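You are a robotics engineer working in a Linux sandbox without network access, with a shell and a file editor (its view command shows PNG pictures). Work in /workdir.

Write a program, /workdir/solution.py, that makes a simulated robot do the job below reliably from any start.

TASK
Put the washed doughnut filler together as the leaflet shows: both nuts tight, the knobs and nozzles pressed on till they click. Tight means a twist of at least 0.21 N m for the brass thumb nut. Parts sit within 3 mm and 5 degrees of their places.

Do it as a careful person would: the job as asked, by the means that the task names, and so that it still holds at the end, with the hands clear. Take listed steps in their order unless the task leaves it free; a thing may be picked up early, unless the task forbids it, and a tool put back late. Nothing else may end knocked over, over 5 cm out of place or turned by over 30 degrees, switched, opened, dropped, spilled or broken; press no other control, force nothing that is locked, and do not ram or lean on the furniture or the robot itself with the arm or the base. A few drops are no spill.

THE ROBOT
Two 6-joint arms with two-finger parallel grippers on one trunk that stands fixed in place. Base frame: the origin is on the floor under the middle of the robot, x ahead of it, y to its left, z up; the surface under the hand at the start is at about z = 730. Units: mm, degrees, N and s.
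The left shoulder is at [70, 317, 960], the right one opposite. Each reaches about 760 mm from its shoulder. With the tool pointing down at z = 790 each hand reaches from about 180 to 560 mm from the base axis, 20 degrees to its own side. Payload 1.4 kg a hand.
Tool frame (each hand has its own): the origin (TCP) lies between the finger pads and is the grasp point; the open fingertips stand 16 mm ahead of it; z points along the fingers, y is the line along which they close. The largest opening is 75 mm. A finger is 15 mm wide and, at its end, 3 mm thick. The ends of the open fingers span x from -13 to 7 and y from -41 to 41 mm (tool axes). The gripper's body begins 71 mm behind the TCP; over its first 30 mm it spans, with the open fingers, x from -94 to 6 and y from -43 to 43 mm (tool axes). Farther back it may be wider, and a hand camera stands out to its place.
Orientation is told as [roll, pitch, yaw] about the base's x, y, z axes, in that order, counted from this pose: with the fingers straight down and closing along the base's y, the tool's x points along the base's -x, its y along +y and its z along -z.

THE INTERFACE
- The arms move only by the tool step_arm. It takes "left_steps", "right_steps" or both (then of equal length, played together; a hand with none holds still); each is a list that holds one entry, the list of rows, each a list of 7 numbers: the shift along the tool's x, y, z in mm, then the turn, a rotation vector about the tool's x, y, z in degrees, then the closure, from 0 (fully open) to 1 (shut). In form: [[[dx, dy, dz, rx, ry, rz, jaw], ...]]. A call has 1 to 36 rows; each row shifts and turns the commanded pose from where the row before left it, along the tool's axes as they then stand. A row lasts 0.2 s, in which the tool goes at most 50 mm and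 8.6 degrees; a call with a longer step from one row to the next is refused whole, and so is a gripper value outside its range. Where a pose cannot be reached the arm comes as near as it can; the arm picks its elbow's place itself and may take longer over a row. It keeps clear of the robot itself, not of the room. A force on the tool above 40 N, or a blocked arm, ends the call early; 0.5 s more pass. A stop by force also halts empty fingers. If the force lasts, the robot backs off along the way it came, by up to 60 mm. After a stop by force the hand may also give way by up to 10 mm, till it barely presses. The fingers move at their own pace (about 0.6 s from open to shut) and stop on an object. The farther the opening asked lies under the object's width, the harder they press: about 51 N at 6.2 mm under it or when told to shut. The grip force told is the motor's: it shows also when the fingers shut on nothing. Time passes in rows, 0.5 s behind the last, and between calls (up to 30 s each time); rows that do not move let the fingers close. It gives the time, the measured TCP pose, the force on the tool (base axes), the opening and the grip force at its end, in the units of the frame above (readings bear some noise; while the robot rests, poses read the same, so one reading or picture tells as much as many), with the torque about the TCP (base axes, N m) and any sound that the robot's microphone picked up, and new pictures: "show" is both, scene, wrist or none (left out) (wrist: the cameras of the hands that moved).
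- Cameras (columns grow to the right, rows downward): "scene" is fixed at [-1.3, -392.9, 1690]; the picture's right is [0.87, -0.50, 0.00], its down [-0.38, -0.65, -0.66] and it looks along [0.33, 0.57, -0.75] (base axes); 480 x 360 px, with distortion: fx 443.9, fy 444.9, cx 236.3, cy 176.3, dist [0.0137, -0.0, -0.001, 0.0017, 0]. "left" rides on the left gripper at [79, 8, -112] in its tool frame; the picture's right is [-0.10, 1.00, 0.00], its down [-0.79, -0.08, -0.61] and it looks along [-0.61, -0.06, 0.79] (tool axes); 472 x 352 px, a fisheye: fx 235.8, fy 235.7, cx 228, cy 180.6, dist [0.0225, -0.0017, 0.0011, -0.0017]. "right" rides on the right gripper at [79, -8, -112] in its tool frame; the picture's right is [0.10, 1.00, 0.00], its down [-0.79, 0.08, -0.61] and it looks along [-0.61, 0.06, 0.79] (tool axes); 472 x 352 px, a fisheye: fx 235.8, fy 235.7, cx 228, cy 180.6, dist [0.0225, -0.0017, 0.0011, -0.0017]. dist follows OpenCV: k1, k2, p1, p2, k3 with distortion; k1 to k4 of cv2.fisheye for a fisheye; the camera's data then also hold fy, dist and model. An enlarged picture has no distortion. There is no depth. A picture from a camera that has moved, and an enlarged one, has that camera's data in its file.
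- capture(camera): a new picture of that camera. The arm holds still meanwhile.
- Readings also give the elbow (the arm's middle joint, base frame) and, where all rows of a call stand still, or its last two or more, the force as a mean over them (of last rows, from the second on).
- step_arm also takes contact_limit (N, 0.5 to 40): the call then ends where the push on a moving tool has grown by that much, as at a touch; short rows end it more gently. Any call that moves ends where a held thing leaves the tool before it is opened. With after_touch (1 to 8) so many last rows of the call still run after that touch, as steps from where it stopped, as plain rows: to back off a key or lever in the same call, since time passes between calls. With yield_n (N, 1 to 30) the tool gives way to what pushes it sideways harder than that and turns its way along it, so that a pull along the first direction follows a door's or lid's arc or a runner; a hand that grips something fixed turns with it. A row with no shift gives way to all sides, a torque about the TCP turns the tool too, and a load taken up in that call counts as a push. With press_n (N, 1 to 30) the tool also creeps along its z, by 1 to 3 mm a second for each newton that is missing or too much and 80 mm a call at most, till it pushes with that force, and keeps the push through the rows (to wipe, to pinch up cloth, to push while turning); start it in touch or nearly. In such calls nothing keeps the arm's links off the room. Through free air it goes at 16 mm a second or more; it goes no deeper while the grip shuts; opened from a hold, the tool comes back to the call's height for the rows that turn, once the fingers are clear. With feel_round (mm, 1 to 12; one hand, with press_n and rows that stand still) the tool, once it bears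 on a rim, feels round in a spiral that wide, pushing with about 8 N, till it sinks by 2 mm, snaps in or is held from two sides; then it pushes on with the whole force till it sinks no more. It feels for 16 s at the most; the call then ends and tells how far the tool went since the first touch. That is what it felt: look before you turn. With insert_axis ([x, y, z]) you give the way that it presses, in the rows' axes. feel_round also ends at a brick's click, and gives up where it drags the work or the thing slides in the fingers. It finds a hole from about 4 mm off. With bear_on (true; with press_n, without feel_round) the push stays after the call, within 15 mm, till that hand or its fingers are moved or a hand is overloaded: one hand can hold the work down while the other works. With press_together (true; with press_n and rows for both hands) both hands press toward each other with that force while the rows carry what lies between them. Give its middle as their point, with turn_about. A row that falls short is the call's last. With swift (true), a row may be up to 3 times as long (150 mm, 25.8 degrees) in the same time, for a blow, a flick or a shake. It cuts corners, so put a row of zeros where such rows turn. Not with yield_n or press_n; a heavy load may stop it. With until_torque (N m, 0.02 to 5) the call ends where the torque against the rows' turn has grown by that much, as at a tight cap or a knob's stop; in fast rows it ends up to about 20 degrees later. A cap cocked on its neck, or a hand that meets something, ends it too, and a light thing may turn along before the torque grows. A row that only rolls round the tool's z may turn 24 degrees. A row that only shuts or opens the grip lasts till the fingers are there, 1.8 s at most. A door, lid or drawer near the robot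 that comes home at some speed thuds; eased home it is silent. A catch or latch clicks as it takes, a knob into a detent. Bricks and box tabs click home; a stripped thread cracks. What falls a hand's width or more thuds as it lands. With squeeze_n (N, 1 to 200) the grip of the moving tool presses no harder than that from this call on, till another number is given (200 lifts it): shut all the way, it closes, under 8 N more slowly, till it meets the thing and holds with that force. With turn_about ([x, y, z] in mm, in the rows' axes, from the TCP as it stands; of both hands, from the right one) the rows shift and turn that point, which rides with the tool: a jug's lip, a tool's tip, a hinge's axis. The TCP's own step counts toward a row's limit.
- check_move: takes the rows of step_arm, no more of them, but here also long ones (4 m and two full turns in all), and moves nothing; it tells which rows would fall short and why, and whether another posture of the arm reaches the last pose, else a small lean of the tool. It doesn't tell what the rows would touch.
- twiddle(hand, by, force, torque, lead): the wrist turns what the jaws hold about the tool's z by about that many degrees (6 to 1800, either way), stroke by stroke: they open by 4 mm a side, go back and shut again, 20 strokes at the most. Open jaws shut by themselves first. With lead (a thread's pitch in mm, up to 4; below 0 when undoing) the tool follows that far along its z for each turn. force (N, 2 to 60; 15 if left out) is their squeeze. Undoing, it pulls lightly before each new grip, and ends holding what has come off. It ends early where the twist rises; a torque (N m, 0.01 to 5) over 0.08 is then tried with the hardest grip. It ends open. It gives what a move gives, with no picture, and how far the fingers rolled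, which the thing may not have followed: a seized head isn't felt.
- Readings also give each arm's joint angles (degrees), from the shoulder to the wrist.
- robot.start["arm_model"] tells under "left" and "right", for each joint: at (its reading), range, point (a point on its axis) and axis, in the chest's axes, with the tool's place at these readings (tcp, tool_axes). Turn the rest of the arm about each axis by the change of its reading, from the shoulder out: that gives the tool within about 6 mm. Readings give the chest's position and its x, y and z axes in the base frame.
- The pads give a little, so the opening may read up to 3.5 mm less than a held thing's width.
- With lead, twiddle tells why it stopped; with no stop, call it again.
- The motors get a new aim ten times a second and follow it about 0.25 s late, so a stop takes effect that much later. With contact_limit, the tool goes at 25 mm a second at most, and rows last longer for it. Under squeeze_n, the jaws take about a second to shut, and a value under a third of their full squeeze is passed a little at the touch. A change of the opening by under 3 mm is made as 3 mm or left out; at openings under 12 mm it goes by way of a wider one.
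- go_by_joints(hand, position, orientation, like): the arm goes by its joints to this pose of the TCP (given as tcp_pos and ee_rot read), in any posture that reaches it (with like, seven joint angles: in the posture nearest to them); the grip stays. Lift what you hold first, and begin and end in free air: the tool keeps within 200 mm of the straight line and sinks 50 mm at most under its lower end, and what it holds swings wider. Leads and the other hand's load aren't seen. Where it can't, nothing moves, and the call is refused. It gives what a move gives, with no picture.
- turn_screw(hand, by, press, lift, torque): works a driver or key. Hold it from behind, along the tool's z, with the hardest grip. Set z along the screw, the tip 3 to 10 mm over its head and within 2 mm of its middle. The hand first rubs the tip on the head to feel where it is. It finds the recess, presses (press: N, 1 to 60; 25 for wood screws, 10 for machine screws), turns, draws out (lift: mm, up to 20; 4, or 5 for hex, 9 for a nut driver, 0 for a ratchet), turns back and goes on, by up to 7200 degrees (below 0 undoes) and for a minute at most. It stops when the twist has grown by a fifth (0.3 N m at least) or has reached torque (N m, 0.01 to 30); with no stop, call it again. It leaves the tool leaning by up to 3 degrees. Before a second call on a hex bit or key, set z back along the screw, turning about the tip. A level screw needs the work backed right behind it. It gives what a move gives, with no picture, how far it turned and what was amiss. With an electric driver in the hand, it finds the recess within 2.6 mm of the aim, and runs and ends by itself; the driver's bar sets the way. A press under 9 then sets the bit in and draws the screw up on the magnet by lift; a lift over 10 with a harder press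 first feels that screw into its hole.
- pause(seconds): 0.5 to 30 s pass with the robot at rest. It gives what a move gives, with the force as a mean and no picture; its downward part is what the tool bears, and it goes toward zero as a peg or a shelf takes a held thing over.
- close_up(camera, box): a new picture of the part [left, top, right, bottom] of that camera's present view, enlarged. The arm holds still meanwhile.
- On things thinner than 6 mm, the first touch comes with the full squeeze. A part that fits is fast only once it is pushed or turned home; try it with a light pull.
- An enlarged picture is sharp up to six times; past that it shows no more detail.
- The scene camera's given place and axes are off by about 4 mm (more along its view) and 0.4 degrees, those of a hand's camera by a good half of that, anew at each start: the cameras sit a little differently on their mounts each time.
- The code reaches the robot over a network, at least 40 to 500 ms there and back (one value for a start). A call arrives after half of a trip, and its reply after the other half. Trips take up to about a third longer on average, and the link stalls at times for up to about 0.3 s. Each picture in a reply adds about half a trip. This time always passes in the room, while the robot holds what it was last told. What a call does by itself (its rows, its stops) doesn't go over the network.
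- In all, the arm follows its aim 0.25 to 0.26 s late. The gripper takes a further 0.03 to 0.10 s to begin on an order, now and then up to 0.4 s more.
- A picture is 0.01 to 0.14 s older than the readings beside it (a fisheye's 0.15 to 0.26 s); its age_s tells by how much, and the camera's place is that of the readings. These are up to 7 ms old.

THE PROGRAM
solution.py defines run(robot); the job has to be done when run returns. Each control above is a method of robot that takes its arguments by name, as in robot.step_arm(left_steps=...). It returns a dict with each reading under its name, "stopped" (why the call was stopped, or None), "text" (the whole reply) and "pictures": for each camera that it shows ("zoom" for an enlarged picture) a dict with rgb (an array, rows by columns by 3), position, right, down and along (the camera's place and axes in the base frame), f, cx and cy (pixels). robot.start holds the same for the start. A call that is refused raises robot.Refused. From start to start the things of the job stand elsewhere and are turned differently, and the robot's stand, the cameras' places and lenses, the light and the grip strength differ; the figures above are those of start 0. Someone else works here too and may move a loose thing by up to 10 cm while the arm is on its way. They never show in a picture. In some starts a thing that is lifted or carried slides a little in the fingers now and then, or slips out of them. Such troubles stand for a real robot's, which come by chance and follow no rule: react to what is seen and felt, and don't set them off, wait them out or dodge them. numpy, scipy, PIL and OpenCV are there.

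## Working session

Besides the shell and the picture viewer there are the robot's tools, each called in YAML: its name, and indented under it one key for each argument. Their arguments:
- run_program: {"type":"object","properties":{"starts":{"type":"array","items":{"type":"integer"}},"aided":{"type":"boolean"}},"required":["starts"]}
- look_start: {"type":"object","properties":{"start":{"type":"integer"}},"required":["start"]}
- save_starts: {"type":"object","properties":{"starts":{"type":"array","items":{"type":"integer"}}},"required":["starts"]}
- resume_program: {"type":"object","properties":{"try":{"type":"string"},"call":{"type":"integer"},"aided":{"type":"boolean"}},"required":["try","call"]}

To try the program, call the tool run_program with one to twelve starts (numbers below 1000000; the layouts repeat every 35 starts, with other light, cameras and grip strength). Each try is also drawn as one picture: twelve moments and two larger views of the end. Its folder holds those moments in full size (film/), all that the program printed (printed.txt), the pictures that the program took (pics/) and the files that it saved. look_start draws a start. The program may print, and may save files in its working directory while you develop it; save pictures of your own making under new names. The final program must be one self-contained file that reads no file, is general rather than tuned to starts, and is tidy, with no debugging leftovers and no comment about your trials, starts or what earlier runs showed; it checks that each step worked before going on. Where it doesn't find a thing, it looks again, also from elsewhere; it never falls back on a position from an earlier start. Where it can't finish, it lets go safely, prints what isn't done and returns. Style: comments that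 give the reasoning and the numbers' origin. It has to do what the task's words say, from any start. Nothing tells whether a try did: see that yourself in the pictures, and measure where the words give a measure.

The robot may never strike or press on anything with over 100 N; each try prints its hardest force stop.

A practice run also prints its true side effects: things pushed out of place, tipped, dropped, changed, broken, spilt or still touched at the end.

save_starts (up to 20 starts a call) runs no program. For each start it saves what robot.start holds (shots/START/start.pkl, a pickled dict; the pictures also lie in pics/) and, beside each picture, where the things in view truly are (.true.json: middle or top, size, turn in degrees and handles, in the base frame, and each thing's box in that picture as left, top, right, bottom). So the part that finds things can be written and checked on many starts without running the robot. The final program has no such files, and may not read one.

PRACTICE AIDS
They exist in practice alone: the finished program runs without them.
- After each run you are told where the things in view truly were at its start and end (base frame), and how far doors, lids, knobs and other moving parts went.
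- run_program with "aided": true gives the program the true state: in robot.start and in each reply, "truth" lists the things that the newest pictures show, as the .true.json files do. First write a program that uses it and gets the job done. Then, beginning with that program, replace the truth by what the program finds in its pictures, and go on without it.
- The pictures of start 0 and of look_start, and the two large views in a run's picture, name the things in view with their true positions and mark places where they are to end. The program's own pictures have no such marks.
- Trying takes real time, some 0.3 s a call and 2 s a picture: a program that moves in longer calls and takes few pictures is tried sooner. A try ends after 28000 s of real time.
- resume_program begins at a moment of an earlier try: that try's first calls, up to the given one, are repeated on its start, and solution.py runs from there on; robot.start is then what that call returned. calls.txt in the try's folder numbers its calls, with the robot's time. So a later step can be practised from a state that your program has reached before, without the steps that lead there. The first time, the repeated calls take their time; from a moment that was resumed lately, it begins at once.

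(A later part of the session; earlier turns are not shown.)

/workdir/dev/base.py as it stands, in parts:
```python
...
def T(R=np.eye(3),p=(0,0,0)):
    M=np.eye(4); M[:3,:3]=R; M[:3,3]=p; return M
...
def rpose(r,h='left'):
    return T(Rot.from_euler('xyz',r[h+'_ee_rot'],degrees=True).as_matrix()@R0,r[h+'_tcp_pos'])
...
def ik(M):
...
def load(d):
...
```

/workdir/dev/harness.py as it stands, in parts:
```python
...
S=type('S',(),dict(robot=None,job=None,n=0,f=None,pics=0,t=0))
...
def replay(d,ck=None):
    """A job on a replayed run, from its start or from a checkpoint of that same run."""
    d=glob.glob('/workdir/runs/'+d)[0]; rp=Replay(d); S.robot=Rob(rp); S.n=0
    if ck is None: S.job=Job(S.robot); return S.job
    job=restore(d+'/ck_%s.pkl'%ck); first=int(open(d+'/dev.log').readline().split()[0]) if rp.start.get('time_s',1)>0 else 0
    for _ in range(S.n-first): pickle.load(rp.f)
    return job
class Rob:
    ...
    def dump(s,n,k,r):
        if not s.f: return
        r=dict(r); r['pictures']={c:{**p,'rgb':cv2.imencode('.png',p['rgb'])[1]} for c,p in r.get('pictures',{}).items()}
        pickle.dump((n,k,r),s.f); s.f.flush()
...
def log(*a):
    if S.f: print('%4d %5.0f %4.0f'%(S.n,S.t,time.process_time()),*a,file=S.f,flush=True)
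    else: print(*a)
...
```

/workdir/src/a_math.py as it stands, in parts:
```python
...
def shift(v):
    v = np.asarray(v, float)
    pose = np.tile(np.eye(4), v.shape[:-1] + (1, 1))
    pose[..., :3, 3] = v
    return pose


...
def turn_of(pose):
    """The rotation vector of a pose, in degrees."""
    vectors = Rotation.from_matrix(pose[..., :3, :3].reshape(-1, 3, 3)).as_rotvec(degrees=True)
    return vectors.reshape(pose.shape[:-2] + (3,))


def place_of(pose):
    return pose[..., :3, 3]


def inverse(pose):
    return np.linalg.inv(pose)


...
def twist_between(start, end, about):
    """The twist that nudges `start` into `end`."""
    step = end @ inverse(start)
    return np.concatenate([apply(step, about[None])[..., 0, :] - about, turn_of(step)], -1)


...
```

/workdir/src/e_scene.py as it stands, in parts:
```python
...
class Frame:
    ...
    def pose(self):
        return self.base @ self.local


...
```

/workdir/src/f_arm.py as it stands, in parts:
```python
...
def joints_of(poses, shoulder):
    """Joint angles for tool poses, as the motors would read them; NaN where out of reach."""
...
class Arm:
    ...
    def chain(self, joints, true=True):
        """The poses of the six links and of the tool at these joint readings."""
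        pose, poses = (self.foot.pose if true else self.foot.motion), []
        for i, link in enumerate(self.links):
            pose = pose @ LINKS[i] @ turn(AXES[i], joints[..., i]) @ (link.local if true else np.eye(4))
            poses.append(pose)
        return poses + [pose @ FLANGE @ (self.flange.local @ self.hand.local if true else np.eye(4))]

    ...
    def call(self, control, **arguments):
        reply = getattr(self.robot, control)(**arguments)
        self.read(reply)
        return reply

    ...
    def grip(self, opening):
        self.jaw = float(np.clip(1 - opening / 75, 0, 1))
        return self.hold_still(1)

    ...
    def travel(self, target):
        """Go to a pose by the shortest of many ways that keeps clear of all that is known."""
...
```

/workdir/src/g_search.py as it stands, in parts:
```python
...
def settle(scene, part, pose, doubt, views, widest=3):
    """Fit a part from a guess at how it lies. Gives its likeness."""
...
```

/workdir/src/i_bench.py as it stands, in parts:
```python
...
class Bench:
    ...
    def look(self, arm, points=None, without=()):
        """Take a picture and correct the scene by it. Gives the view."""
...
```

run_program:
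  starts: [0]

```text
start 0: the program ran to its end; ended at 171 s after 101 calls; force stops 0; side effects: none; picture: runs/013_start0/film.png
truly, at the start (base frame, mm): red valve ball middle [333.0, 684.0, 739.0], turned 103.0 degrees; steel barrel middle [405.0, 674.0, 760.0], turned 5.0 degrees; white piston middle [451.0, 578.0, 796.0], turned -92.0 degrees; steel barrel middle [541.0, 325.0, 760.0], turned 101.0 degrees; white piston middle [449.0, 523.0, 796.0], turned -92.0 degrees; red valve ball middle [497.0, 623.0, 739.0], turned -59.0 degrees; steel barrel middle [283.0, 666.0, 760.0], turned 23.0 degrees; white piston middle [448.0, 468.0, 796.0], turned -92.0 degrees; grey clamp plate middle [405.0, -45.0, 760.0], turned 0.0 degrees; red press bar middle [405.0, -113.0, 760.0], turned 0.0 degrees; black knob middle [286.0, 583.0, 763.0], turned -92.0 degrees; white nozzle middle [312.0, 29.0, 750.0], turned -90.0 degrees; black knob middle [284.0, 528.0, 762.0], turned -92.0 degrees; white nozzle middle [312.0, 84.0, 750.0], turned -90.0 degrees; black knob middle [283.0, 473.0, 762.0], turned -92.0 degrees; white nozzle middle [447.0, 83.0, 750.0], turned -90.0 degrees
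truly, at the end (base frame, mm): red valve ball middle [333.0, 684.0, 739.0], turned 103.0 degrees; steel barrel middle [405.0, 674.0, 760.0], turned 5.0 degrees; white piston middle [451.0, 578.0, 796.0], turned -92.0 degrees; steel barrel middle [541.0, 325.0, 760.0], turned 101.0 degrees; white piston middle [449.0, 523.0, 796.0], turned -92.0 degrees; red valve ball middle [497.0, 623.0, 739.0], turned -59.0 degrees; steel barrel middle [283.0, 666.0, 760.0], turned 23.0 degrees; white piston middle [448.0, 468.0, 796.0], turned -92.0 degrees; grey clamp plate middle [405.0, -45.0, 760.0], turned 0.0 degrees; red press bar middle [405.0, -113.0, 760.0], turned 0.0 degrees; black knob middle [286.0, 583.0, 763.0], turned -92.0 degrees; white nozzle middle [312.0, 29.0, 750.0], turned -90.0 degrees; black knob middle [284.0, 528.0, 762.0], turned -92.0 degrees; white nozzle middle [312.0, 84.0, 750.0], turned -90.0 degrees; black knob middle [283.0, 473.0, 762.0], turned -92.0 degrees; white nozzle middle [447.0, 83.0, 750.0], turned -90.0 degrees
```

```bash
cd /workdir; cat > tmp/tr2.py <<'E'
import sys; sys.path.insert(0,'/workdir/dev')
from base import *
import glob
np.set_printoptions(precision=2,suppress=True,linewidth=200)
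L=load(glob.glob('/workdir/runs/'+sys.argv[1])[0]); cmd=rpose(L[0][2]); last=None
for i,(n,k,r) in enumerate(L[1:],1):
    c0=cmd.copy(); R=k.get('left_steps',[[]])[0]
    for row in R: cmd=cmd@T(Rot.from_rotvec(row[3:6],degrees=True).as_matrix(),row[:3])
    m=rpose(r); d=cmd[:3,3]-c0[:3,3]
    print(i,len(R),'%.1f'%r['time_s'],'ask %g,%g,%g'%tuple(d.round(1)+0),'err %.1f,%.1f,%.1f'%tuple(m[:3,3]-cmd[:3,3]),'dq',' '.join('%.2f'%x for x in ik(m)-ik(cmd)),'F',*r.get('left_contact_force',[]))
E
python tmp/tr2.py 013_start0
```

```text
1 6 2.0 ask 174.3,-142.9,-15.6 err 1.8,-0.7,0.4 dq 0.22 0.15 -0.32 -0.04 -0.02 0.12 F -0.6 -0.4 -0.6
2 3 3.6 ask 40,-70,-70 err -0.7,-0.1,3.6 dq -0.14 -0.82 0.16 0.07 -0.25 0.07 F 3.5 0.7 1.8
3 3 5.2 ask 0,0,-20 err -0.9,0.9,3.4 dq -0.28 -0.51 -0.14 0.46 -0.22 -0.08 F -1.1 -0.8 0.4
4 1 6.3 ask 0,0,0 err -0.9,0.7,3.5 dq -0.24 -0.52 -0.15 0.48 -0.22 -0.14 F 0.2 -1.2 0.7
5 1 7.4 ask 0,0,0 err -1.0,0.7,3.4 dq -0.24 -0.53 -0.10 0.45 -0.22 -0.14 F 0.1 0.1 0.7
6 1 8.6 ask 0,0,0 err -1.0,0.7,3.4 dq -0.24 -0.53 -0.10 0.45 -0.22 -0.14 F 0.3 0.3 0.4
7 1 9.7 ask 0,0,0 err -1.0,0.7,3.4 dq -0.24 -0.53 -0.10 0.45 -0.22 -0.14 F -0.5 0.4 0.4
8 0 13.6 ask 0,0,0 err -1.0,0.7,3.3 dq -0.24 -0.53 -0.08 0.43 -0.22 -0.14 F 0.4 -0.2 1.9
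9 3 15.2 ask 20,0,0 err 1.1,0.5,0.7 dq -0.16 -0.24 0.10 -0.34 -0.24 -0.26 F -4.5 -0.5 -1.0
10 1 16.3 ask 0,0,0 err 1.1,0.5,0.9 dq -0.16 -0.34 0.18 -0.42 -0.25 -0.26 F -1.6 0.0 -1.1
11 1 17.4 ask 0,0,0 err 1.1,0.5,0.9 dq -0.16 -0.34 0.18 -0.42 -0.25 -0.26 F -1.4 0.1 -0.5
12 1 18.6 ask 0,0,0 err 1.2,0.5,0.9 dq -0.16 -0.32 0.15 -0.41 -0.25 -0.26 F -2.2 0.8 -0.8
13 1 19.7 ask 0,0,0 err 1.2,0.4,0.9 dq -0.14 -0.32 0.15 -0.41 -0.25 -0.24 F -1.0 0.4 0.4
14 0 23.6 ask 0,0,0 err 1.3,0.4,1.0 dq -0.14 -0.31 0.11 -0.38 -0.25 -0.24 F -1.1 0.8 0.1
15 3 25.1 ask 0,20,0 err 0.9,-1.2,0.3 dq 0.13 -0.22 0.17 -0.34 -0.15 0.13 F -2.4 -0.9 0.8
16 1 26.3 ask 0,0,0 err 0.6,-1.5,0.7 dq 0.17 -0.31 0.21 -0.29 -0.15 0.17 F -0.9 -0.7 0.1
17 1 27.4 ask 0,0,0 err 0.6,-1.5,0.7 dq 0.17 -0.31 0.21 -0.29 -0.15 0.17 F -0.7 -0.8 0.7
18 1 28.5 ask 0,0,0 err 0.6,-1.5,0.7 dq 0.17 -0.31 0.21 -0.29 -0.15 0.17 F -1.5 -0.4 0.0
19 1 29.7 ask 0,0,0 err 0.6,-1.4,0.7 dq 0.16 -0.31 0.21 -0.29 -0.15 0.16 F -1.1 -0.6 -0.3
20 0 33.6 ask 0,0,0 err 0.7,-1.4,0.7 dq 0.16 -0.28 0.18 -0.28 -0.15 0.16 F -0.9 -0.4 -0.2
21 3 35.1 ask 0,0,20 err -0.1,-1.5,-3.0 dq 0.17 0.33 0.27 -0.28 -0.16 0.07 F 0.1 0.4 -1.2
22 1 36.2 ask 0,0,0 err 0.1,-1.5,-3.1 dq 0.17 0.38 0.22 -0.28 -0.16 0.07 F -0.4 0.3 -0.3
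23 1 37.4 ask 0,0,0 err 0.1,-1.5,-3.0 dq 0.17 0.37 0.20 -0.26 -0.16 0.07 F -0.3 -0.8 -0.5
24 1 38.5 ask 0,0,0 err 0.2,-1.5,-3.0 dq 0.17 0.30 0.29 -0.37 -0.17 0.07 F 0.6 -0.1 -0.2
25 1 39.6 ask 0,0,0 err 0.2,-1.5,-2.9 dq 0.17 0.30 0.27 -0.35 -0.17 0.07 F 0.1 -0.1 -0.1
26 0 43.5 ask 0,0,0 err 0.3,-1.4,-2.8 dq 0.15 0.32 0.22 -0.31 -0.17 0.05 F 0.5 0.1 -1.0
27 3 45.1 ask -20,0,0 err -0.2,-2.8,-1.2 dq 0.39 0.31 -0.07 0.19 -0.14 0.29 F 5.6 1.5 0.5
28 1 46.2 ask 0,0,0 err -0.5,-2.3,-1.4 dq 0.31 0.36 -0.08 0.24 -0.13 0.21 F 0.5 0.5 -0.7
29 1 47.3 ask 0,0,0 err -0.5,-2.3,-1.4 dq 0.31 0.36 -0.08 0.24 -0.13 0.21 F -0.4 -0.1 0.0
30 1 48.4 ask 0,0,0 err -0.6,-2.3,-1.4 dq 0.30 0.34 -0.05 0.23 -0.13 0.20 F 1.2 0.4 0.7
31 1 49.6 ask 0,0,0 err -0.6,-2.3,-1.4 dq 0.30 0.34 -0.05 0.23 -0.13 0.20 F 1.3 0.0 1.1
32 0 53.5 ask 0,0,0 err -0.6,-2.3,-1.4 dq 0.30 0.34 -0.05 0.23 -0.13 0.20 F 0.8 0.2 -0.1
33 3 55.1 ask 0,-20,0 err -0.9,1.1,-1.0 dq -0.24 0.25 -0.03 0.20 -0.16 -0.44 F 0.5 0.0 -0.2
34 1 56.2 ask 0,0,0 err -0.8,0.7,-1.1 dq -0.18 0.27 -0.03 0.18 -0.16 -0.38 F 1.3 -0.4 -0.3
35 1 57.4 ask 0,0,0 err -0.8,0.6,-1.1 dq -0.16 0.26 -0.03 0.18 -0.16 -0.36 F 0.2 0.5 -0.3
36 1 58.5 ask 0,0,0 err -0.8,0.6,-1.1 dq -0.16 0.26 -0.03 0.18 -0.16 -0.36 F 1.0 -0.1 -0.1
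37 1 59.6 ask 0,0,0 err -0.8,0.6,-1.1 dq -0.16 0.26 -0.03 0.18 -0.16 -0.36 F 0.9 0.6 0.7
38 0 63.5 ask 0,0,0 err -0.9,0.6,-1.1 dq -0.16 0.24 -0.00 0.18 -0.16 -0.36 F 0.6 0.1 -0.3
39 1 64.6 ask 1,0,0 err -1.9,0.7,-1.1 dq -0.19 0.03 0.29 0.10 -0.16 -0.39 F 0.6 -0.2 -0.1
40 1 65.8 ask 1,0,0 err -1.7,0.2,-0.2 dq -0.11 -0.06 0.19 0.19 -0.17 -0.31 F -2.0 0.1 -0.8
41 1 66.9 ask 1,0,0 err -2.3,0.2,0.0 dq -0.13 -0.39 0.54 -0.04 -0.19 -0.33 F -2.6 0.3 -0.3
42 1 68.1 ask 1,0,0 err -2.7,0.8,-0.5 dq -0.22 -0.35 0.63 -0.06 -0.18 -0.42 F -0.7 -0.1 -0.3
43 1 69.2 ask 1,0,0 err -1.2,0.9,0.1 dq -0.23 -0.33 0.41 -0.16 -0.21 -0.43 F -1.4 -0.5 0.4
44 1 70.4 ask 1,0,0 err -1.5,0.7,0.1 dq -0.20 -0.30 0.39 -0.07 -0.20 -0.40 F -3.6 -0.3 -1.5
45 1 71.5 ask -1,0,0 err 0.3,0.2,0.3 dq -0.06 -0.12 0.06 -0.13 -0.12 -0.26 F -0.2 -0.7 -0.1
46 1 72.6 ask -1,0,0 err 1.2,0.2,0.3 dq -0.05 0.07 -0.20 -0.06 -0.12 -0.25 F 0.1 -0.3 0.2
47 1 73.7 ask -1,0,0 err 0.1,0.1,-0.5 dq -0.08 0.15 -0.07 0.04 -0.19 -0.28 F 3.7 0.1 0.8
48 1 74.9 ask -1,0,0 err 0.3,0.2,-1.5 dq -0.10 0.32 -0.06 -0.05 -0.18 -0.20 F 1.5 -0.8 0.7
49 1 76.0 ask -1,0,0 err 0.9,1.3,-0.7 dq -0.28 0.35 -0.30 0.06 -0.19 -0.28 F 5.1 0.5 0.2
50 1 77.2 ask -1,0,0 err -0.2,0.3,-1.2 dq -0.12 0.39 -0.18 0.20 -0.16 -0.22 F 1.4 0.3 -0.6
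51 1 78.3 ask 0,1,0 err -0.4,-0.6,-1.3 dq 0.03 0.43 -0.19 0.28 -0.15 -0.07 F 0.5 0.4 -0.8
52 1 79.4 ask 0,1,0 err -0.4,-1.5,-1.3 dq 0.17 0.32 -0.06 0.16 -0.16 0.07 F 1.2 -0.2 0.0
53 1 80.5 ask 0,1,0 err -0.3,-1.5,-1.1 dq 0.16 0.33 -0.13 0.21 -0.16 0.16 F 0.2 0.1 0.2
54 1 81.7 ask 0,1,0 err -0.6,-1.8,-1.2 dq 0.20 0.27 -0.01 0.16 -0.16 0.20 F 1.2 0.0 0.0
55 1 82.8 ask 0,1,0 err -0.6,-2.0,-1.2 dq 0.24 0.26 -0.00 0.16 -0.16 0.24 F 0.1 -0.6 0.2
56 1 84.0 ask 0,1,0 err -0.5,-1.3,-1.2 dq 0.13 0.30 -0.05 0.17 -0.16 0.13 F 0.0 0.5 -0.6
57 1 85.1 ask 0,-1,0 err -0.6,-0.7,-1.1 dq 0.03 0.29 -0.06 0.19 -0.16 0.03 F 0.3 -0.3 -0.2
58 1 86.2 ask 0,-1,0 err -0.4,-0.2,-1.2 dq -0.04 0.34 -0.11 0.19 -0.16 -0.14 F 0.2 -0.2 0.8
59 1 87.4 ask 0,-1,0 err -0.6,-0.2,-1.2 dq -0.03 0.30 -0.05 0.17 -0.16 -0.23 F 0.3 0.2 0.2
60 1 88.5 ask 0,-1,0 err -0.5,0.7,-1.3 dq -0.17 0.34 -0.09 0.16 -0.16 -0.37 F 0.7 -0.8 0.0
61 1 89.7 ask 0,-1,0 err -0.4,1.2,-1.6 dq -0.24 0.38 -0.07 0.11 -0.16 -0.54 F 0.7 0.1 0.5
62 1 90.8 ask 0,-1,0 err -0.8,0.5,-1.3 dq -0.14 0.36 -0.10 0.25 -0.15 -0.34 F -2.7 0.9 -0.7
63 1 91.9 ask 0,0,1 err -0.6,0.6,-2.1 dq -0.14 0.34 0.10 -0.02 -0.16 -0.44 F 0.7 -0.1 0.0
64 1 93.1 ask 0,0,1 err -0.7,0.6,-3.0 dq -0.14 0.44 0.19 -0.11 -0.15 -0.44 F -0.9 0.1 -0.5
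65 1 94.2 ask 0,0,1 err -0.8,0.6,-3.8 dq -0.15 0.35 0.47 -0.41 -0.16 -0.45 F 2.0 -0.2 -1.2
66 1 95.3 ask 0,0,1 err 0.2,0.5,-3.1 dq -0.12 0.45 0.16 -0.29 -0.17 -0.42 F -0.2 0.7 -0.8
67 1 96.5 ask 0,0,1 err 0.0,0.6,-3.7 dq -0.14 0.42 0.34 -0.44 -0.17 -0.44 F -0.7 -0.1 0.6
68 1 97.6 ask 0,0,1 err 0.2,0.6,-3.1 dq -0.15 0.54 0.06 -0.18 -0.16 -0.35 F -0.4 -0.6 -0.9
69 1 98.7 ask 0,0,-1 err 0.6,0.6,-2.3 dq -0.14 0.51 -0.10 -0.09 -0.17 -0.34 F 0.6 0.3 -0.5
70 1 99.9 ask 0,0,-1 err 0.7,0.6,-1.4 dq -0.15 0.41 -0.19 0.00 -0.18 -0.35 F 0.8 0.5 -0.8
71 1 101.0 ask 0,0,-1 err 0.2,0.7,-0.6 dq -0.17 0.37 -0.31 0.25 -0.17 -0.37 F 0.6 0.5 0.6
72 1 102.1 ask 0,0,-1 err 0.2,0.6,0.3 dq -0.15 0.34 -0.47 0.45 -0.17 -0.35 F 2.1 0.2 0.3
73 1 103.3 ask 0,0,-1 err 0.3,0.2,0.1 dq -0.08 0.36 -0.45 0.41 -0.17 -0.28 F 0.5 0.7 0.0
74 1 104.4 ask 0,0,-1 err -0.2,0.4,-0.2 dq -0.12 0.27 -0.26 0.31 -0.17 -0.32 F 1.3 -0.1 -0.2
75 12 107.9 ask 0,0,-20 err -0.2,0.3,2.2 dq -0.09 -0.32 -0.11 0.24 -0.12 -0.19 F -1.1 0.3 0.9
76 3 109.4 ask 0,0,0 err -0.4,0.3,2.2 dq -0.10 -0.37 -0.05 0.23 -0.12 -0.20 F 0.1 0.1 0.8
77 15 113.4 ask 0,0,0 err 1.2,0.6,-0.9 dq -0.10 0.22 -0.11 -0.21 -0.01 0.00 F -0.4 0.2 -0.6
78 3 114.9 ask 0,0,0 err 1.3,0.6,-0.9 dq -0.09 0.24 -0.14 -0.20 -0.01 0.01 F -1.9 0.2 0.8
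79 12 118.2 ask 20,0,0 err -0.4,0.3,-0.9 dq -0.07 -0.42 0.74 -0.72 -0.03 -0.06 F -3.0 -0.1 0.0
80 3 119.8 ask 0,0,0 err -0.6,0.5,-0.7 dq -0.10 -0.47 0.76 -0.69 -0.03 -0.10 F -1.8 -0.4 -1.0
81 15 123.7 ask 0,0,0 err -1.9,-0.7,-1.6 dq 0.10 0.12 0.29 0.09 0.04 0.10 F -0.7 -0.3 0.2
82 3 125.2 ask 0,0,0 err -1.7,-0.6,-1.6 dq 0.08 0.07 0.34 -0.01 0.03 0.08 F -0.3 0.4 -0.9
83 12 128.6 ask 0,20,0 err 0.5,-0.4,0.2 dq 0.10 -0.02 -0.04 -0.06 0.09 0.20 F -3.3 -0.8 0.0
84 3 130.1 ask 0,0,0 err 0.5,0.2,0.6 dq -0.01 -0.01 -0.14 0.04 0.09 0.19 F -0.8 -0.5 -0.1
85 15 134.0 ask 0,0,0 err -0.3,1.9,-1.3 dq -0.25 0.23 0.01 -0.05 0.13 -0.15 F -2.9 -1.0 -1.2
86 3 135.6 ask 0,0,0 err 0.3,1.3,-1.2 dq -0.14 0.24 -0.05 -0.10 0.11 -0.14 F -1.1 -0.6 -0.9
87 12 138.9 ask 0,0,20 err -0.2,0.6,-4.2 dq -0.06 0.58 0.23 -0.31 0.07 -0.06 F -0.3 0.2 -1.0
88 3 140.4 ask 0,0,0 err -0.1,0.6,-4.1 dq -0.06 0.59 0.18 -0.28 0.07 -0.06 F 0.6 0.2 -0.2
89 15 144.3 ask 0,0,0 err -0.3,1.1,-0.3 dq -0.17 -0.12 0.23 -0.20 -0.01 -0.27 F -1.8 -0.7 -0.6
90 3 145.9 ask 0,0,0 err -0.2,1.2,-0.3 dq -0.18 -0.10 0.19 -0.19 -0.01 -0.28 F -1.4 -0.3 -1.0
91 12 149.2 ask -20,0,0 err -0.4,-0.2,-1.1 dq 0.02 0.52 -0.34 0.43 -0.02 0.02 F 1.8 0.6 -0.1
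92 3 150.7 ask 0,0,0 err -0.5,-0.2,-1.2 dq 0.01 0.50 -0.29 0.40 -0.02 0.01 F 0.8 -0.6 0.3
93 15 154.6 ask 0,0,0 err -0.8,1.5,0.2 dq -0.26 0.06 -0.09 0.23 0.03 -0.16 F -4.0 -1.0 -1.7
94 3 156.2 ask 0,0,0 err -0.5,0.6,0.2 dq -0.15 0.01 -0.04 0.14 -0.08 -0.15 F -0.9 0.7 0.3
95 12 159.5 ask 0,-20,0 err 0.3,1.7,-0.8 dq -0.30 0.41 -0.32 0.21 -0.07 -0.30 F 1.3 0.5 0.2
96 3 161.0 ask 0,0,0 err 0.3,1.7,-0.9 dq -0.30 0.42 -0.30 0.19 -0.07 -0.30 F 0.8 0.1 0.0
97 15 164.9 ask 0,0,0 err -1.1,1.1,1.0 dq -0.23 -0.06 -0.12 0.38 -0.08 -0.23 F -1.7 0.3 -1.4
98 3 166.5 ask 0,0,0 err -0.4,1.2,0.9 dq -0.25 -0.09 -0.09 0.19 -0.10 -0.25 F -0.6 0.3 -0.8
99 3 168.0 ask 0,0,0 err 0.1,1.0,-5.3 dq -0.21 0.05 1.11 -1.36 -0.12 -0.21 F 2.0 0.2 2.1
100 3 169.6 ask 0,0,0 err -0.4,1.1,-13.4 dq -0.23 0.38 2.56 -3.03 -0.11 -0.23 F 0.2 0.0 0.8
101 3 171.1 ask 0,0,0 err 0.1,1.3,-22.3 dq -0.26 0.92 3.90 -4.91 -0.11 -0.26 F 0.9 0.7 0.0
```

```bash
cd /workdir; cat > dev/res.py <<'E'
import sys,json,glob,os
# res.py run checkpoint : point the harness at a checkpoint; prints the call number
d=glob.glob('/workdir/runs/'+sys.argv[1])[0]; p='/workdir/dev/resume.json'
c=json.load(open(p)) if os.path.exists(p) else {}
c[d.split('start')[-1].split('_')[0]]=d+'/ck_%s.pkl'%sys.argv[2]; json.dump(c,open(p,'w'))
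print(os.path.basename(d),'call',json.load(open(d+'/ck_%s.json'%sys.argv[2]))[0])
E
python dev/res.py 012_start0 s02; grep -c . runs/012_start0/calls.txt; sed -n 158,161p runs/012_start0/calls.txt
cat > solution.py <<'E'
import sys; sys.path.insert(0,'/workdir/dev')
import harness as H
from harness import *
def body(job):
    arm=job.left; rec=[]
    arm.travel(job.body.pose@shift((0,-102,175))@DOWN)
    job.look(arm)
    arm.settle(job.body.pose@shift((0,-102,132))@DOWN,1)
    r=arm.reply
    r=arm.call('go_by_joints',hand='left',position=r['left_tcp_pos'],orientation=r['left_ee_rot']); log(r['text'][:300])
    cmd=shift(H.S.last['left_tcp_pos']) if 0 else None
    base=arm.reading.copy()
    e=Rotation.from_matrix(base[:3,:3]@DOWN[:3,:3]).as_euler('xyz',degrees=True)
    r=arm.call('go_by_joints',hand='left',position=place_of(base).tolist(),orientation=e.tolist())
    cmd=base.copy(); q0=joints_of(base,arm.shoulder)
    def go(q,jaw=1):
        nonlocal cmd
        M=arm.chain(q,False)[-1]; st=inverse(cmd)@M; cmd=M
        r=arm.call('step_arm',left_steps=[[[*place_of(st),*turn_of(st),jaw]]+[[0]*6+[jaw]]*5])
        rec.append((q,arm.joints,r['left_mean force'],r['left_wrist_torque'],r['stopped']))
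    go(q0); go(q0)
    for j in range(6):
        for a in (1,2,0,-1,-2,0): go(q0+np.eye(6)[j]*a*(1,1,1,1.5,1.5,2)[j])
    go(q0,0)
    pickle.dump(rec,open('rec.pkl','wb'))
def run(robot): H.run(robot,body)
E
```

```text
012_start0 call 160
231
158 289.0 s step_arm
159 289.4 s capture
160 290.2 s close_up
161 292.4 s step_arm
```

resume_program:
  try: "012_start0"
  call: 160

```text
start 0: the program ran to its end; ended at 389 s after 49 calls; force stops 0; side effects: none; picture: runs/014_start0/film.png
truly, at the start (base frame, mm): red valve ball middle [333.0, 684.0, 739.0], turned 103.0 degrees; steel barrel middle [405.0, 674.0, 760.0], turned 5.0 degrees; white piston middle [451.0, 578.0, 796.0], turned -92.0 degrees; steel barrel middle [541.0, 325.0, 760.0], turned 101.0 degrees; white piston middle [449.0, 523.0, 796.0], turned -92.0 degrees; red valve ball middle [497.0, 623.0, 739.0], turned -59.0 degrees; steel barrel middle [283.0, 666.0, 760.0], turned 23.0 degrees; white piston middle [448.0, 468.0, 796.0], turned -92.0 degrees; grey clamp plate middle [405.0, -45.0, 760.0], turned 0.0 degrees; red press bar middle [405.0, -113.0, 760.0], turned 0.0 degrees; black knob middle [286.0, 583.0, 763.0], turned -92.0 degrees; white nozzle middle [312.0, 29.0, 750.0], turned -90.0 degrees; black knob middle [284.0, 528.0, 762.0], turned -92.0 degrees; white nozzle middle [312.0, 84.0, 750.0], turned -90.0 degrees; black knob middle [283.0, 473.0, 762.0], turned -92.0 degrees; white nozzle middle [447.0, 83.0, 750.0], turned -90.0 degrees
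truly, at the end (base frame, mm): red valve ball middle [374.0, 274.0, 786.0], turned 53.0 degrees; steel barrel middle [405.0, 674.0, 760.0], turned 5.0 degrees; white piston middle [451.0, 578.0, 796.0], turned -92.0 degrees; red valve ball middle [374.0, 330.0, 786.0], turned -164.0 degrees; white piston middle [449.0, 523.0, 796.0], turned -92.0 degrees; red valve ball middle [376.0, 220.0, 786.0], turned -88.0 degrees; white piston middle [448.0, 468.0, 796.0], turned -92.0 degrees; grey clamp plate middle [405.0, -45.0, 760.0], turned 0.0 degrees; red press bar middle [405.0, -113.0, 760.0], turned 0.0 degrees; black knob middle [286.0, 583.0, 763.0], turned -92.0 degrees; white nozzle middle [312.0, 29.0, 750.0], turned -90.0 degrees; black knob middle [284.0, 528.0, 762.0], turned -92.0 degrees; white nozzle middle [312.0, 84.0, 750.0], turned -90.0 degrees; black knob middle [283.0, 473.0, 762.0], turned -92.0 degrees; white nozzle middle [447.0, 83.0, 750.0], turned -90.0 degrees; brass thumb nut middle [556.0, 114.0, 738.0], turned -160.0 degrees
```

```bash
cd /workdir; head -8 runs/014_start0/dev.log | cut -c1-300; python - <<'E'
import sys; sys.path.insert(0,'/workdir/dev')
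from harness import *
job=replay('012_start0'); arm=job.left
rec=pickle.load(open('runs/014_start0/rec.pkl','rb'))
A=[];B=[]
for q,m,F,T_,st in rec:
    links=arm.chain(m,False); p=place_of(links[-1])
    tau=[]
    for i in range(6):
        ax=links[i][:3,:3]@AXES[i]; tau.append(-(ax@np.cross((p-place_of(links[i]))/1000,F)+ax@np.array(T_)))
    A.append(q-m);B.append(tau)
    if len(A)<16: print((q-m).round(2),np.round(tau,2),F,st)
A=np.array(A);B=np.array(B)
for i in range(6):
    k=np.polyfit(A[:,i],B[:,i],1); print(i,k,np.std(B[:,i]-np.polyval(k,A[:,i])).round(3),A[:,i].std().round(2))
print(np.linalg.lstsq(np.c_[A,np.ones(len(A))],B,rcond=None)[0].T)
E
```

```text
 160     0    1 resumed /workdir/runs/012_start0/ck_s02.pkl
 162   293    1   look l f235 0.66 of 1501
 169   304    1   call go_by_joints {'hand': 'left', 'position': [375.7, 170.0, 861.0], 'orientation': [-3.0, 0.1, -0.7]}    F=[0.4, -1.0, 0.6] T=[-0.03, -0.02, 0.03] w=34.1
 169   304    1 time_s: 303.6
left_tcp_pos: [375.7, 170.4, 860.9]
left_ee_rot: [-3.0, 0.2, -0.7]
left_contact_force: [0.4, -1.0, 0.6]
left_wrist_torque: [-0.03, -0.02, 0.03]
[ 0.02  0.01 -0.09  0.08 -0.   -0.02] [-0.    0.02 -0.06 -0.06  0.04  0.01] [-0.26, 0.12, 0.09] None
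[ 0.02  0.01 -0.09  0.08 -0.   -0.02] [ 0.05 -0.04 -0.03  0.01  0.06 -0.01] [-0.12, -0.13, -0.16] None
[ 0.77 -0.01 -0.   -0.02 -0.09  0.03] [ 0.96 -0.01 -0.37 -0.19  0.21 -0.01] [-2.31, -1.91, -0.11] None
[ 1.57 -0.04  0.01 -0.04  0.13  0.03] [ 1.74  0.   -0.57 -0.32  0.19 -0.04] [-3.86, -3.64, -0.09] None
[-0.06  0.03 -0.09  0.03  0.22 -0.04] [-0.13  0.1   0.07 -0.01 -0.09  0.  ] [0.13, 0.32, 0.32] None
[-0.89  0.02 -0.11  0.05  0.22 -0.01] [-0.99 -0.07 -0.13 -0.17 -0.21  0.01] [0.74, 2.54, 0.23] None
[-1.58  0.02 -0.07 -0.01 -0.19  0.08] [-1.73  0.03 -0.62 -0.4  -0.29  0.06] [-1.05, 5.37, 0.13] None
[ 0.06 -0.03 -0.02 -0.05 -0.28  0.05] [ 0.12 -0.   -0.45 -0.24  0.13  0.  ] [-1.96, 0.36, -0.11] None
[ 0.02  0.9   0.   -0.06 -0.16  0.08] [-0.    0.55 -0.43 -0.46  0.07  0.03] [-3.18, 1.18, 1.5] None
[ 0.02  1.32  0.75 -0.76 -0.2  -0.02] [ 0.01  1.3  -0.19 -0.76  0.19  0.03] [-3.96, 1.47, 4.05] None
[ 0.04 -0.53  0.71 -0.74 -0.13 -0.03] [-0.04  0.11 -0.05 -0.05  0.14  0.05] [-0.48, 0.41, 0.2] None
[ 0.05 -1.2   0.34 -0.37 -0.03  0.05] [-0.22 -0.43  0.83  0.8   0.1   0.03] [4.46, -0.88, -1.65] None
[ 0.09 -1.96  0.09 -0.17 -0.09  0.12] [-0.1  -1.74 -0.41  0.57  0.04 -0.04] [2.77, -0.81, -5.27] None
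[ 0.12  0.04 -0.06  0.08 -0.12  0.08] [-0.18  0.44  0.76  0.26  0.04  0.01] [2.1, -0.21, 1.31] None
[ 0.02  0.22  0.65  0.31 -0.06  0.08] [-0.01  0.81  1.55  0.56  0.09  0.  ] [4.2, -1.41, 2.44] None
0 [ 1.07 -0.1 ] 0.176 0.41
1 [0.87 0.08] 0.387 0.48
2 [ 1.52 -0.01] 0.504 0.42
3 [0.28 0.03] 0.38 0.68
4 [0.1  0.01] 0.117 0.7
5 [0.12 0.  ] 0.047 0.85
[[ 1.08  0.03  0.   -0.05  0.09 -0.09 -0.1 ]
 [-0.03  0.81  0.8   0.03 -0.01  0.07  0.04]
 [-0.09 -0.02  1.47  0.3   0.15  0.16  0.01]
 [-0.02 -0.42  0.57  0.24  0.07  0.09 -0.02]
 [ 0.17 -0.01  0.08 -0.02  0.1  -0.05  0.01]
 [-0.02  0.02 -0.06 -0.01 -0.03  0.13  0.01]]
```

```bash
cd /workdir; cat > solution.py <<'E'
import sys; sys.path.insert(0,'/workdir/dev')
import harness as H
from harness import *
def body(job):
    arm=job.left; rec=[]
    arm.grip(0)
    arm.travel(job.body.pose@shift((-10,-86,130))@DOWN)
    job.look(arm)
    arm.settle(job.body.pose@shift((-18,-84,92))@DOWN,1)
    base=arm.reading.copy()
    e=Rotation.from_matrix(base[:3,:3]@DOWN[:3,:3]).as_euler('xyz',degrees=True)
    r=arm.call('go_by_joints',hand='left',position=place_of(base).tolist(),orientation=e.tolist())
    cmd=base.copy(); q0=joints_of(base,arm.shoulder)
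    def go(q,jaw=1):
        nonlocal cmd
        rows=[]
        for s in np.linspace(joints_of(cmd,arm.shoulder),q,5)[1:]:
            M=arm.chain(s,False)[-1]; st=inverse(cmd)@M; cmd=M; rows.append([*place_of(st),*turn_of(st),jaw])
        r=arm.call('step_arm',left_steps=[rows+[[0]*6+[jaw]]*5])
        rec.append((q,arm.joints,r['left_mean force'],r['left_wrist_torque'],r['stopped']))
    K=np.array([1.3,1.3,1.3,.5,.17,.15])
    links=arm.chain(q0,False); p=place_of(links[-1])-16*Z
    J=np.array([np.cross(links[i][:3,:3]@AXES[i],(p-place_of(links[i]))/1000) for i in range(6)])
    for F in [(0,0,-3),(0,0,-6),(0,0,-10),(0,0,-15),(0,0,-20),(3,0,-20),(6,0,-20),(0,0,-20),(-3,0,-20),(-6,0,-20),(0,0,-20),(0,3,-20),(0,5,-20),(0,0,-20),(0,-3,-20),(0,-5,-20),(0,0,-20),(0,0,-26),(0,0,-15),(0,0,-10),(0,0,-5),(0,0,0)]:
        go(q0+J@F/K)
    pickle.dump(rec,open('rec.pkl','wb'))
    for f in (5,10,20):
        r=arm.call('step_arm',left_steps=[[[0]*6+[1]]*20],press_n=f); log(twist_between(base,arm.reading,place_of(base)))
        r=arm.call('step_arm',left_steps=[[[0]*6+[1]]*3]); log(twist_between(base,arm.reading,place_of(base)),r['left_mean force'])
def run(robot): H.run(robot,body)
E
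```

```text
(no output)
```

resume_program:
  try: "012_start0"
  call: 160

```text
start 0: the program ran to its end; ended at 386 s after 38 calls; force stops 0; side effects: none; picture: runs/015_start0/film.png
truly, at the start (base frame, mm): red valve ball middle [333.0, 684.0, 739.0], turned 103.0 degrees; steel barrel middle [405.0, 674.0, 760.0], turned 5.0 degrees; white piston middle [451.0, 578.0, 796.0], turned -92.0 degrees; steel barrel middle [541.0, 325.0, 760.0], turned 101.0 degrees; white piston middle [449.0, 523.0, 796.0], turned -92.0 degrees; red valve ball middle [497.0, 623.0, 739.0], turned -59.0 degrees; steel barrel middle [283.0, 666.0, 760.0], turned 23.0 degrees; white piston middle [448.0, 468.0, 796.0], turned -92.0 degrees; grey clamp plate middle [405.0, -45.0, 760.0], turned 0.0 degrees; red press bar middle [405.0, -113.0, 760.0], turned 0.0 degrees; black knob middle [286.0, 583.0, 763.0], turned -92.0 degrees; white nozzle middle [312.0, 29.0, 750.0], turned -90.0 degrees; black knob middle [284.0, 528.0, 762.0], turned -92.0 degrees; white nozzle middle [312.0, 84.0, 750.0], turned -90.0 degrees; black knob middle [283.0, 473.0, 762.0], turned -92.0 degrees; white nozzle middle [447.0, 83.0, 750.0], turned -90.0 degrees
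truly, at the end (base frame, mm): red valve ball middle [374.0, 274.0, 786.0], turned 53.0 degrees; steel barrel middle [405.0, 674.0, 760.0], turned 5.0 degrees; white piston middle [451.0, 578.0, 796.0], turned -92.0 degrees; red valve ball middle [374.0, 330.0, 786.0], turned -164.0 degrees; white piston middle [449.0, 523.0, 796.0], turned -92.0 degrees; red valve ball middle [376.0, 220.0, 786.0], turned -88.0 degrees; white piston middle [448.0, 468.0, 796.0], turned -92.0 degrees; grey clamp plate middle [405.0, -45.0, 760.0], turned 0.0 degrees; red press bar middle [405.0, -113.0, 760.0], turned 0.0 degrees; black knob middle [286.0, 583.0, 763.0], turned -92.0 degrees; white nozzle middle [312.0, 29.0, 750.0], turned -90.0 degrees; black knob middle [284.0, 528.0, 762.0], turned -92.0 degrees; white nozzle middle [312.0, 84.0, 750.0], turned -90.0 degrees; black knob middle [283.0, 473.0, 762.0], turned -92.0 degrees; white nozzle middle [447.0, 83.0, 750.0], turned -90.0 degrees; brass thumb nut middle [556.0, 114.0, 738.0], turned -160.0 degrees
```

```bash
cd /workdir; tail -9 runs/015_start0/dev.log | cut -c1-200; python - <<'E'
import sys; sys.path.insert(0,'/workdir/dev')
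from harness import *
job=replay('012_start0'); arm=job.left
rec=pickle.load(open('runs/015_start0/rec.pkl','rb'))
A=[];B=[]; M0=arm.chain(rec[0][1],False)[-1]
for q,m,F,T_,st in rec:
    links=arm.chain(m,False); p=place_of(links[-1])
    tau=[]
    for i in range(6):
        ax=links[i][:3,:3]@AXES[i]; tau.append(-(ax@np.cross((p-place_of(links[i]))/1000,F)+ax@np.array(T_)))
    A.append(q-m);B.append(tau)
    print((q-m).round(1),np.round(tau,1),np.round(F,1),T_,twist_between(M0,links[-1],place_of(M0)).round(1),st or '')
A=np.array(A);B=np.array(B)
for i in range(6):
    k=np.polyfit(A[:,i],B[:,i],1); print(i,k,np.std(B[:,i]-np.polyval(k,A[:,i])).round(3),A[:,i].std().round(2))
E
```

```text
 193   371    1   call step_arm {'press_n': 5}    F=[-0.04, 2.77, 5.54] T=[-0.34, -0.22, 0.06] w=0.0
 193   371    1 [-3.2   7.4  -3.8   1.91  0.87 -0.12]
 194   373    1 [-3.2   7.4  -3.8   1.91  0.87 -0.12] [0.17, 2.77, 4.85]
 195   378    1   call step_arm {'press_n': 10}    F=[-2.23, 3.67, 10.99] T=[-0.39, -0.82, 0.05] w=0.0
 195   378    1 [-2.8   7.4  -5.2   1.91  0.67 -0.01]
 196   379    1 [-2.8   7.4  -5.2   1.91  0.67 -0.01] [-2.04, 3.48, 10.77]
 197   384    1   call step_arm {'press_n': 20}    F=[-1.69, 3.98, 19.52] T=[-0.25, -0.46, 0.08] w=0.0
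 197   384    1 [-3.    7.4  -6.1   1.91  0.67 -0.01]
 198   386    1 [-3.    7.4  -6.1   1.91  0.67 -0.01] [-1.8, 3.77, 20.69]
[-0.3  0.8  0.5 -0.9 -0.3  0.3] [-0.5  0.9  0.4 -0.2 -0.1  0.1] [0.  1.7 3.2] [-0.1, 0.02, 0.01] [ 0. -0.  0.  0.  0. -0.] 
[-0.4  1.1  0.6 -0.9 -0.2  0.3] [-0.5  1.   0.6 -0.2 -0.1  0. ] [0.2 1.4 3.6] [-0.12, 0.02, 0.02] [-1.5  2.1 -3.1  0.4  0.4  0.1] 
[-0.4  1.7  0.8 -1.1 -0.3  0.2] [-0.7  2.1  0.9 -0.3 -0.1  0.1] [-1.3  2.6  6.6] [-0.28, -0.42, 0.03] [-3.3  4.2 -6.1  1.   0.8  0.2] 
[-0.4  2.8  1.5 -1.4  0.2  0.2] [-0.4  3.6  2.2 -0.2  0.1  0.1] [ 0.2  1.3 11.3] [-0.26, -0.35, -0.01] [-3.3  4.6 -6.6  1.1  0.8  0.2] 
[-0.4  3.8  2.2 -1.9  0.6  0.2] [-0.4  5.2  2.9 -0.1  0.1  0. ] [-1.5  1.8 15.4] [-0.36, -0.97, 0.05] [-3.4  4.8 -7.1  1.2  0.9  0.1] 
[-0.3  3.2  1.9 -4.   1.   0.1] [ 0.2  4.7  1.8 -0.6  0.1  0. ] [-4.7  0.9 14.1] [-0.26, -1.22, 0.02] [-2.6  6.6 -6.6  1.8  1.1  0.3] 
[ 0.   2.8  1.1 -5.4  1.4  0.1] [ 0.4  4.2  1.2 -0.7  0.2  0. ] [-5.8  0.5 12.7] [-0.26, -1.25, 0.0] [-2.   7.7 -6.5  2.3  0.9  0.2] 
[-0.2  3.7  2.3 -1.9 -0.4  0.2] [ 0.   5.1  2.5 -0.4  0.1 -0. ] [-3.1  0.8 15.3] [-0.2, -1.13, 0.05] [-2.9  6.6 -7.6  2.2  0.7 -0.1] 
[-0.3  4.1  3.  -0.5 -1.2  0.2] [-0.3  5.7  4.2  0.2 -0.2  0.1] [ 2.8  0.4 17.3] [0.06, -0.41, -0.04] [-4.1  5.7 -7.3  2.1  0.8 -0.2] 
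[-0.5  4.6  3.5  0.9 -2.   0.2] [-0.7  6.2  4.7  0.2 -0.2  0.1] [ 4.2  1.1 19.1] [-0.01, -0.19, -0.01] [-6.4  5.8 -7.7  2.1  1.1 -0.2] 
[-0.2  4.   1.8 -1.5 -0.4  0.1] [-0.1  4.8  3.  -0.5  0.  -0. ] [ 0.7  0.  15.8] [0.06, -0.12, 0.01] [-3.3  6.2 -7.5  2.1  0.4 -0.1] 
[ 0.3  3.9  2.4 -1.5  2.4 -0.6] [ 0.5  4.9  2.9 -0.5  0.6 -0. ] [-0.9 -1.3 16. ] [-0.28, -0.32, 0.0] [-2.7  8.5 -7.5  2.5  0.6 -0. ] 
[ 0.7  4.   2.6 -1.2  4.3 -1.1] [ 0.9  5.1  3.5 -0.3  0.9 -0.1] [ 0.7 -3.2 16.4] [-0.3, -0.07, 0.0] [-2.7  9.2 -7.3  2.6  0.6 -0. ] 
[-0.1  3.7  2.3 -2.  -0.4  0.1] [-0.4  4.8  2.7 -0.5 -0.1  0. ] [-0.1  1.4 15.5] [-0.08, -0.35, 0.02] [-3.3  5.8 -7.2  2.2  0.7 -0.2] 
[-0.7  3.7  1.9 -2.3 -3.2  0.9] [-1.1  4.6  2.6 -0.4 -0.5  0.2] [ 0.5  3.6 14.5] [-0.02, -0.46, 0.0] [-3.6  4.5 -7.3  1.9  0.7 -0.2] 
[-1.1  3.6  1.8 -2.6 -5.1  1.5] [-1.3  4.7  2.7 -0.3 -0.8  0.2] [ 0.3  4.4 14.5] [0.03, -0.66, -0.04] [-3.6  4.1 -7.3  1.8  0.7 -0.2] 
[-0.1  3.7  2.3 -2.  -0.4  0.1] [-0.3  5.   2.3 -0.4  0.1  0.1] [-3.1  2.1 15. ] [-0.46, -1.11, 0.03] [-3.2  5.7 -7.4  2.2  0.7 -0.2] 
[-0.   5.   3.  -2.4  0.2  0. ] [-0.6  6.9  4.2 -0.2  0.1  0.1] [ 0.3  2.  20.9] [-0.46, -0.77, -0.04] [-3.4  5.9 -7.9  2.3  0.7 -0.2] 
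[-0.2  2.7  1.6 -1.7 -0.8  0.2] [-0.   3.6  1.9 -0.2 -0.   0.1] [-1.3  0.6 10.7] [-0.09, -0.68, -0.03] [-3.1  6.2 -6.6  2.1  0.7 -0.1] 
[-0.2  1.7  0.8 -1.2 -1.2  0.4] [-0.3  1.6  1.  -0.2 -0.1  0. ] [0.4 0.8 5.2] [0.03, -0.05, 0.0] [-3.1  5.9 -6.2  1.9  0.6 -0.2] 
[-0.2  0.6  0.3 -1.  -1.4  0.3] [-0.3  0.7  0.1 -0.1 -0.2  0.1] [-1.1  1.6  2. ] [-0.07, -0.31, -0.06] [-3.1  4.8 -5.4  1.6  0.7 -0. ] 
[-0.3 -0.6 -0.1 -0.9 -1.7  0.4] [-0.5 -0.1 -0.1  0.1 -0.2  0. ] [ 0.3  1.5 -0.6] [-0.04, -0.07, 0.02] [-2.7  4.  -4.2  1.3  0.8 -0. ] 
0 [ 1.24 -0.  ] 0.236 0.34
1 [ 1.34 -0.04] 0.318 1.41
2 [ 1.39 -0.21] 0.31 0.92
3 [ 0.14 -0.02] 0.132 1.22
4 [0.17 0.05] 0.074 1.83
5 [0.13 0.03] 0.037 0.47
```

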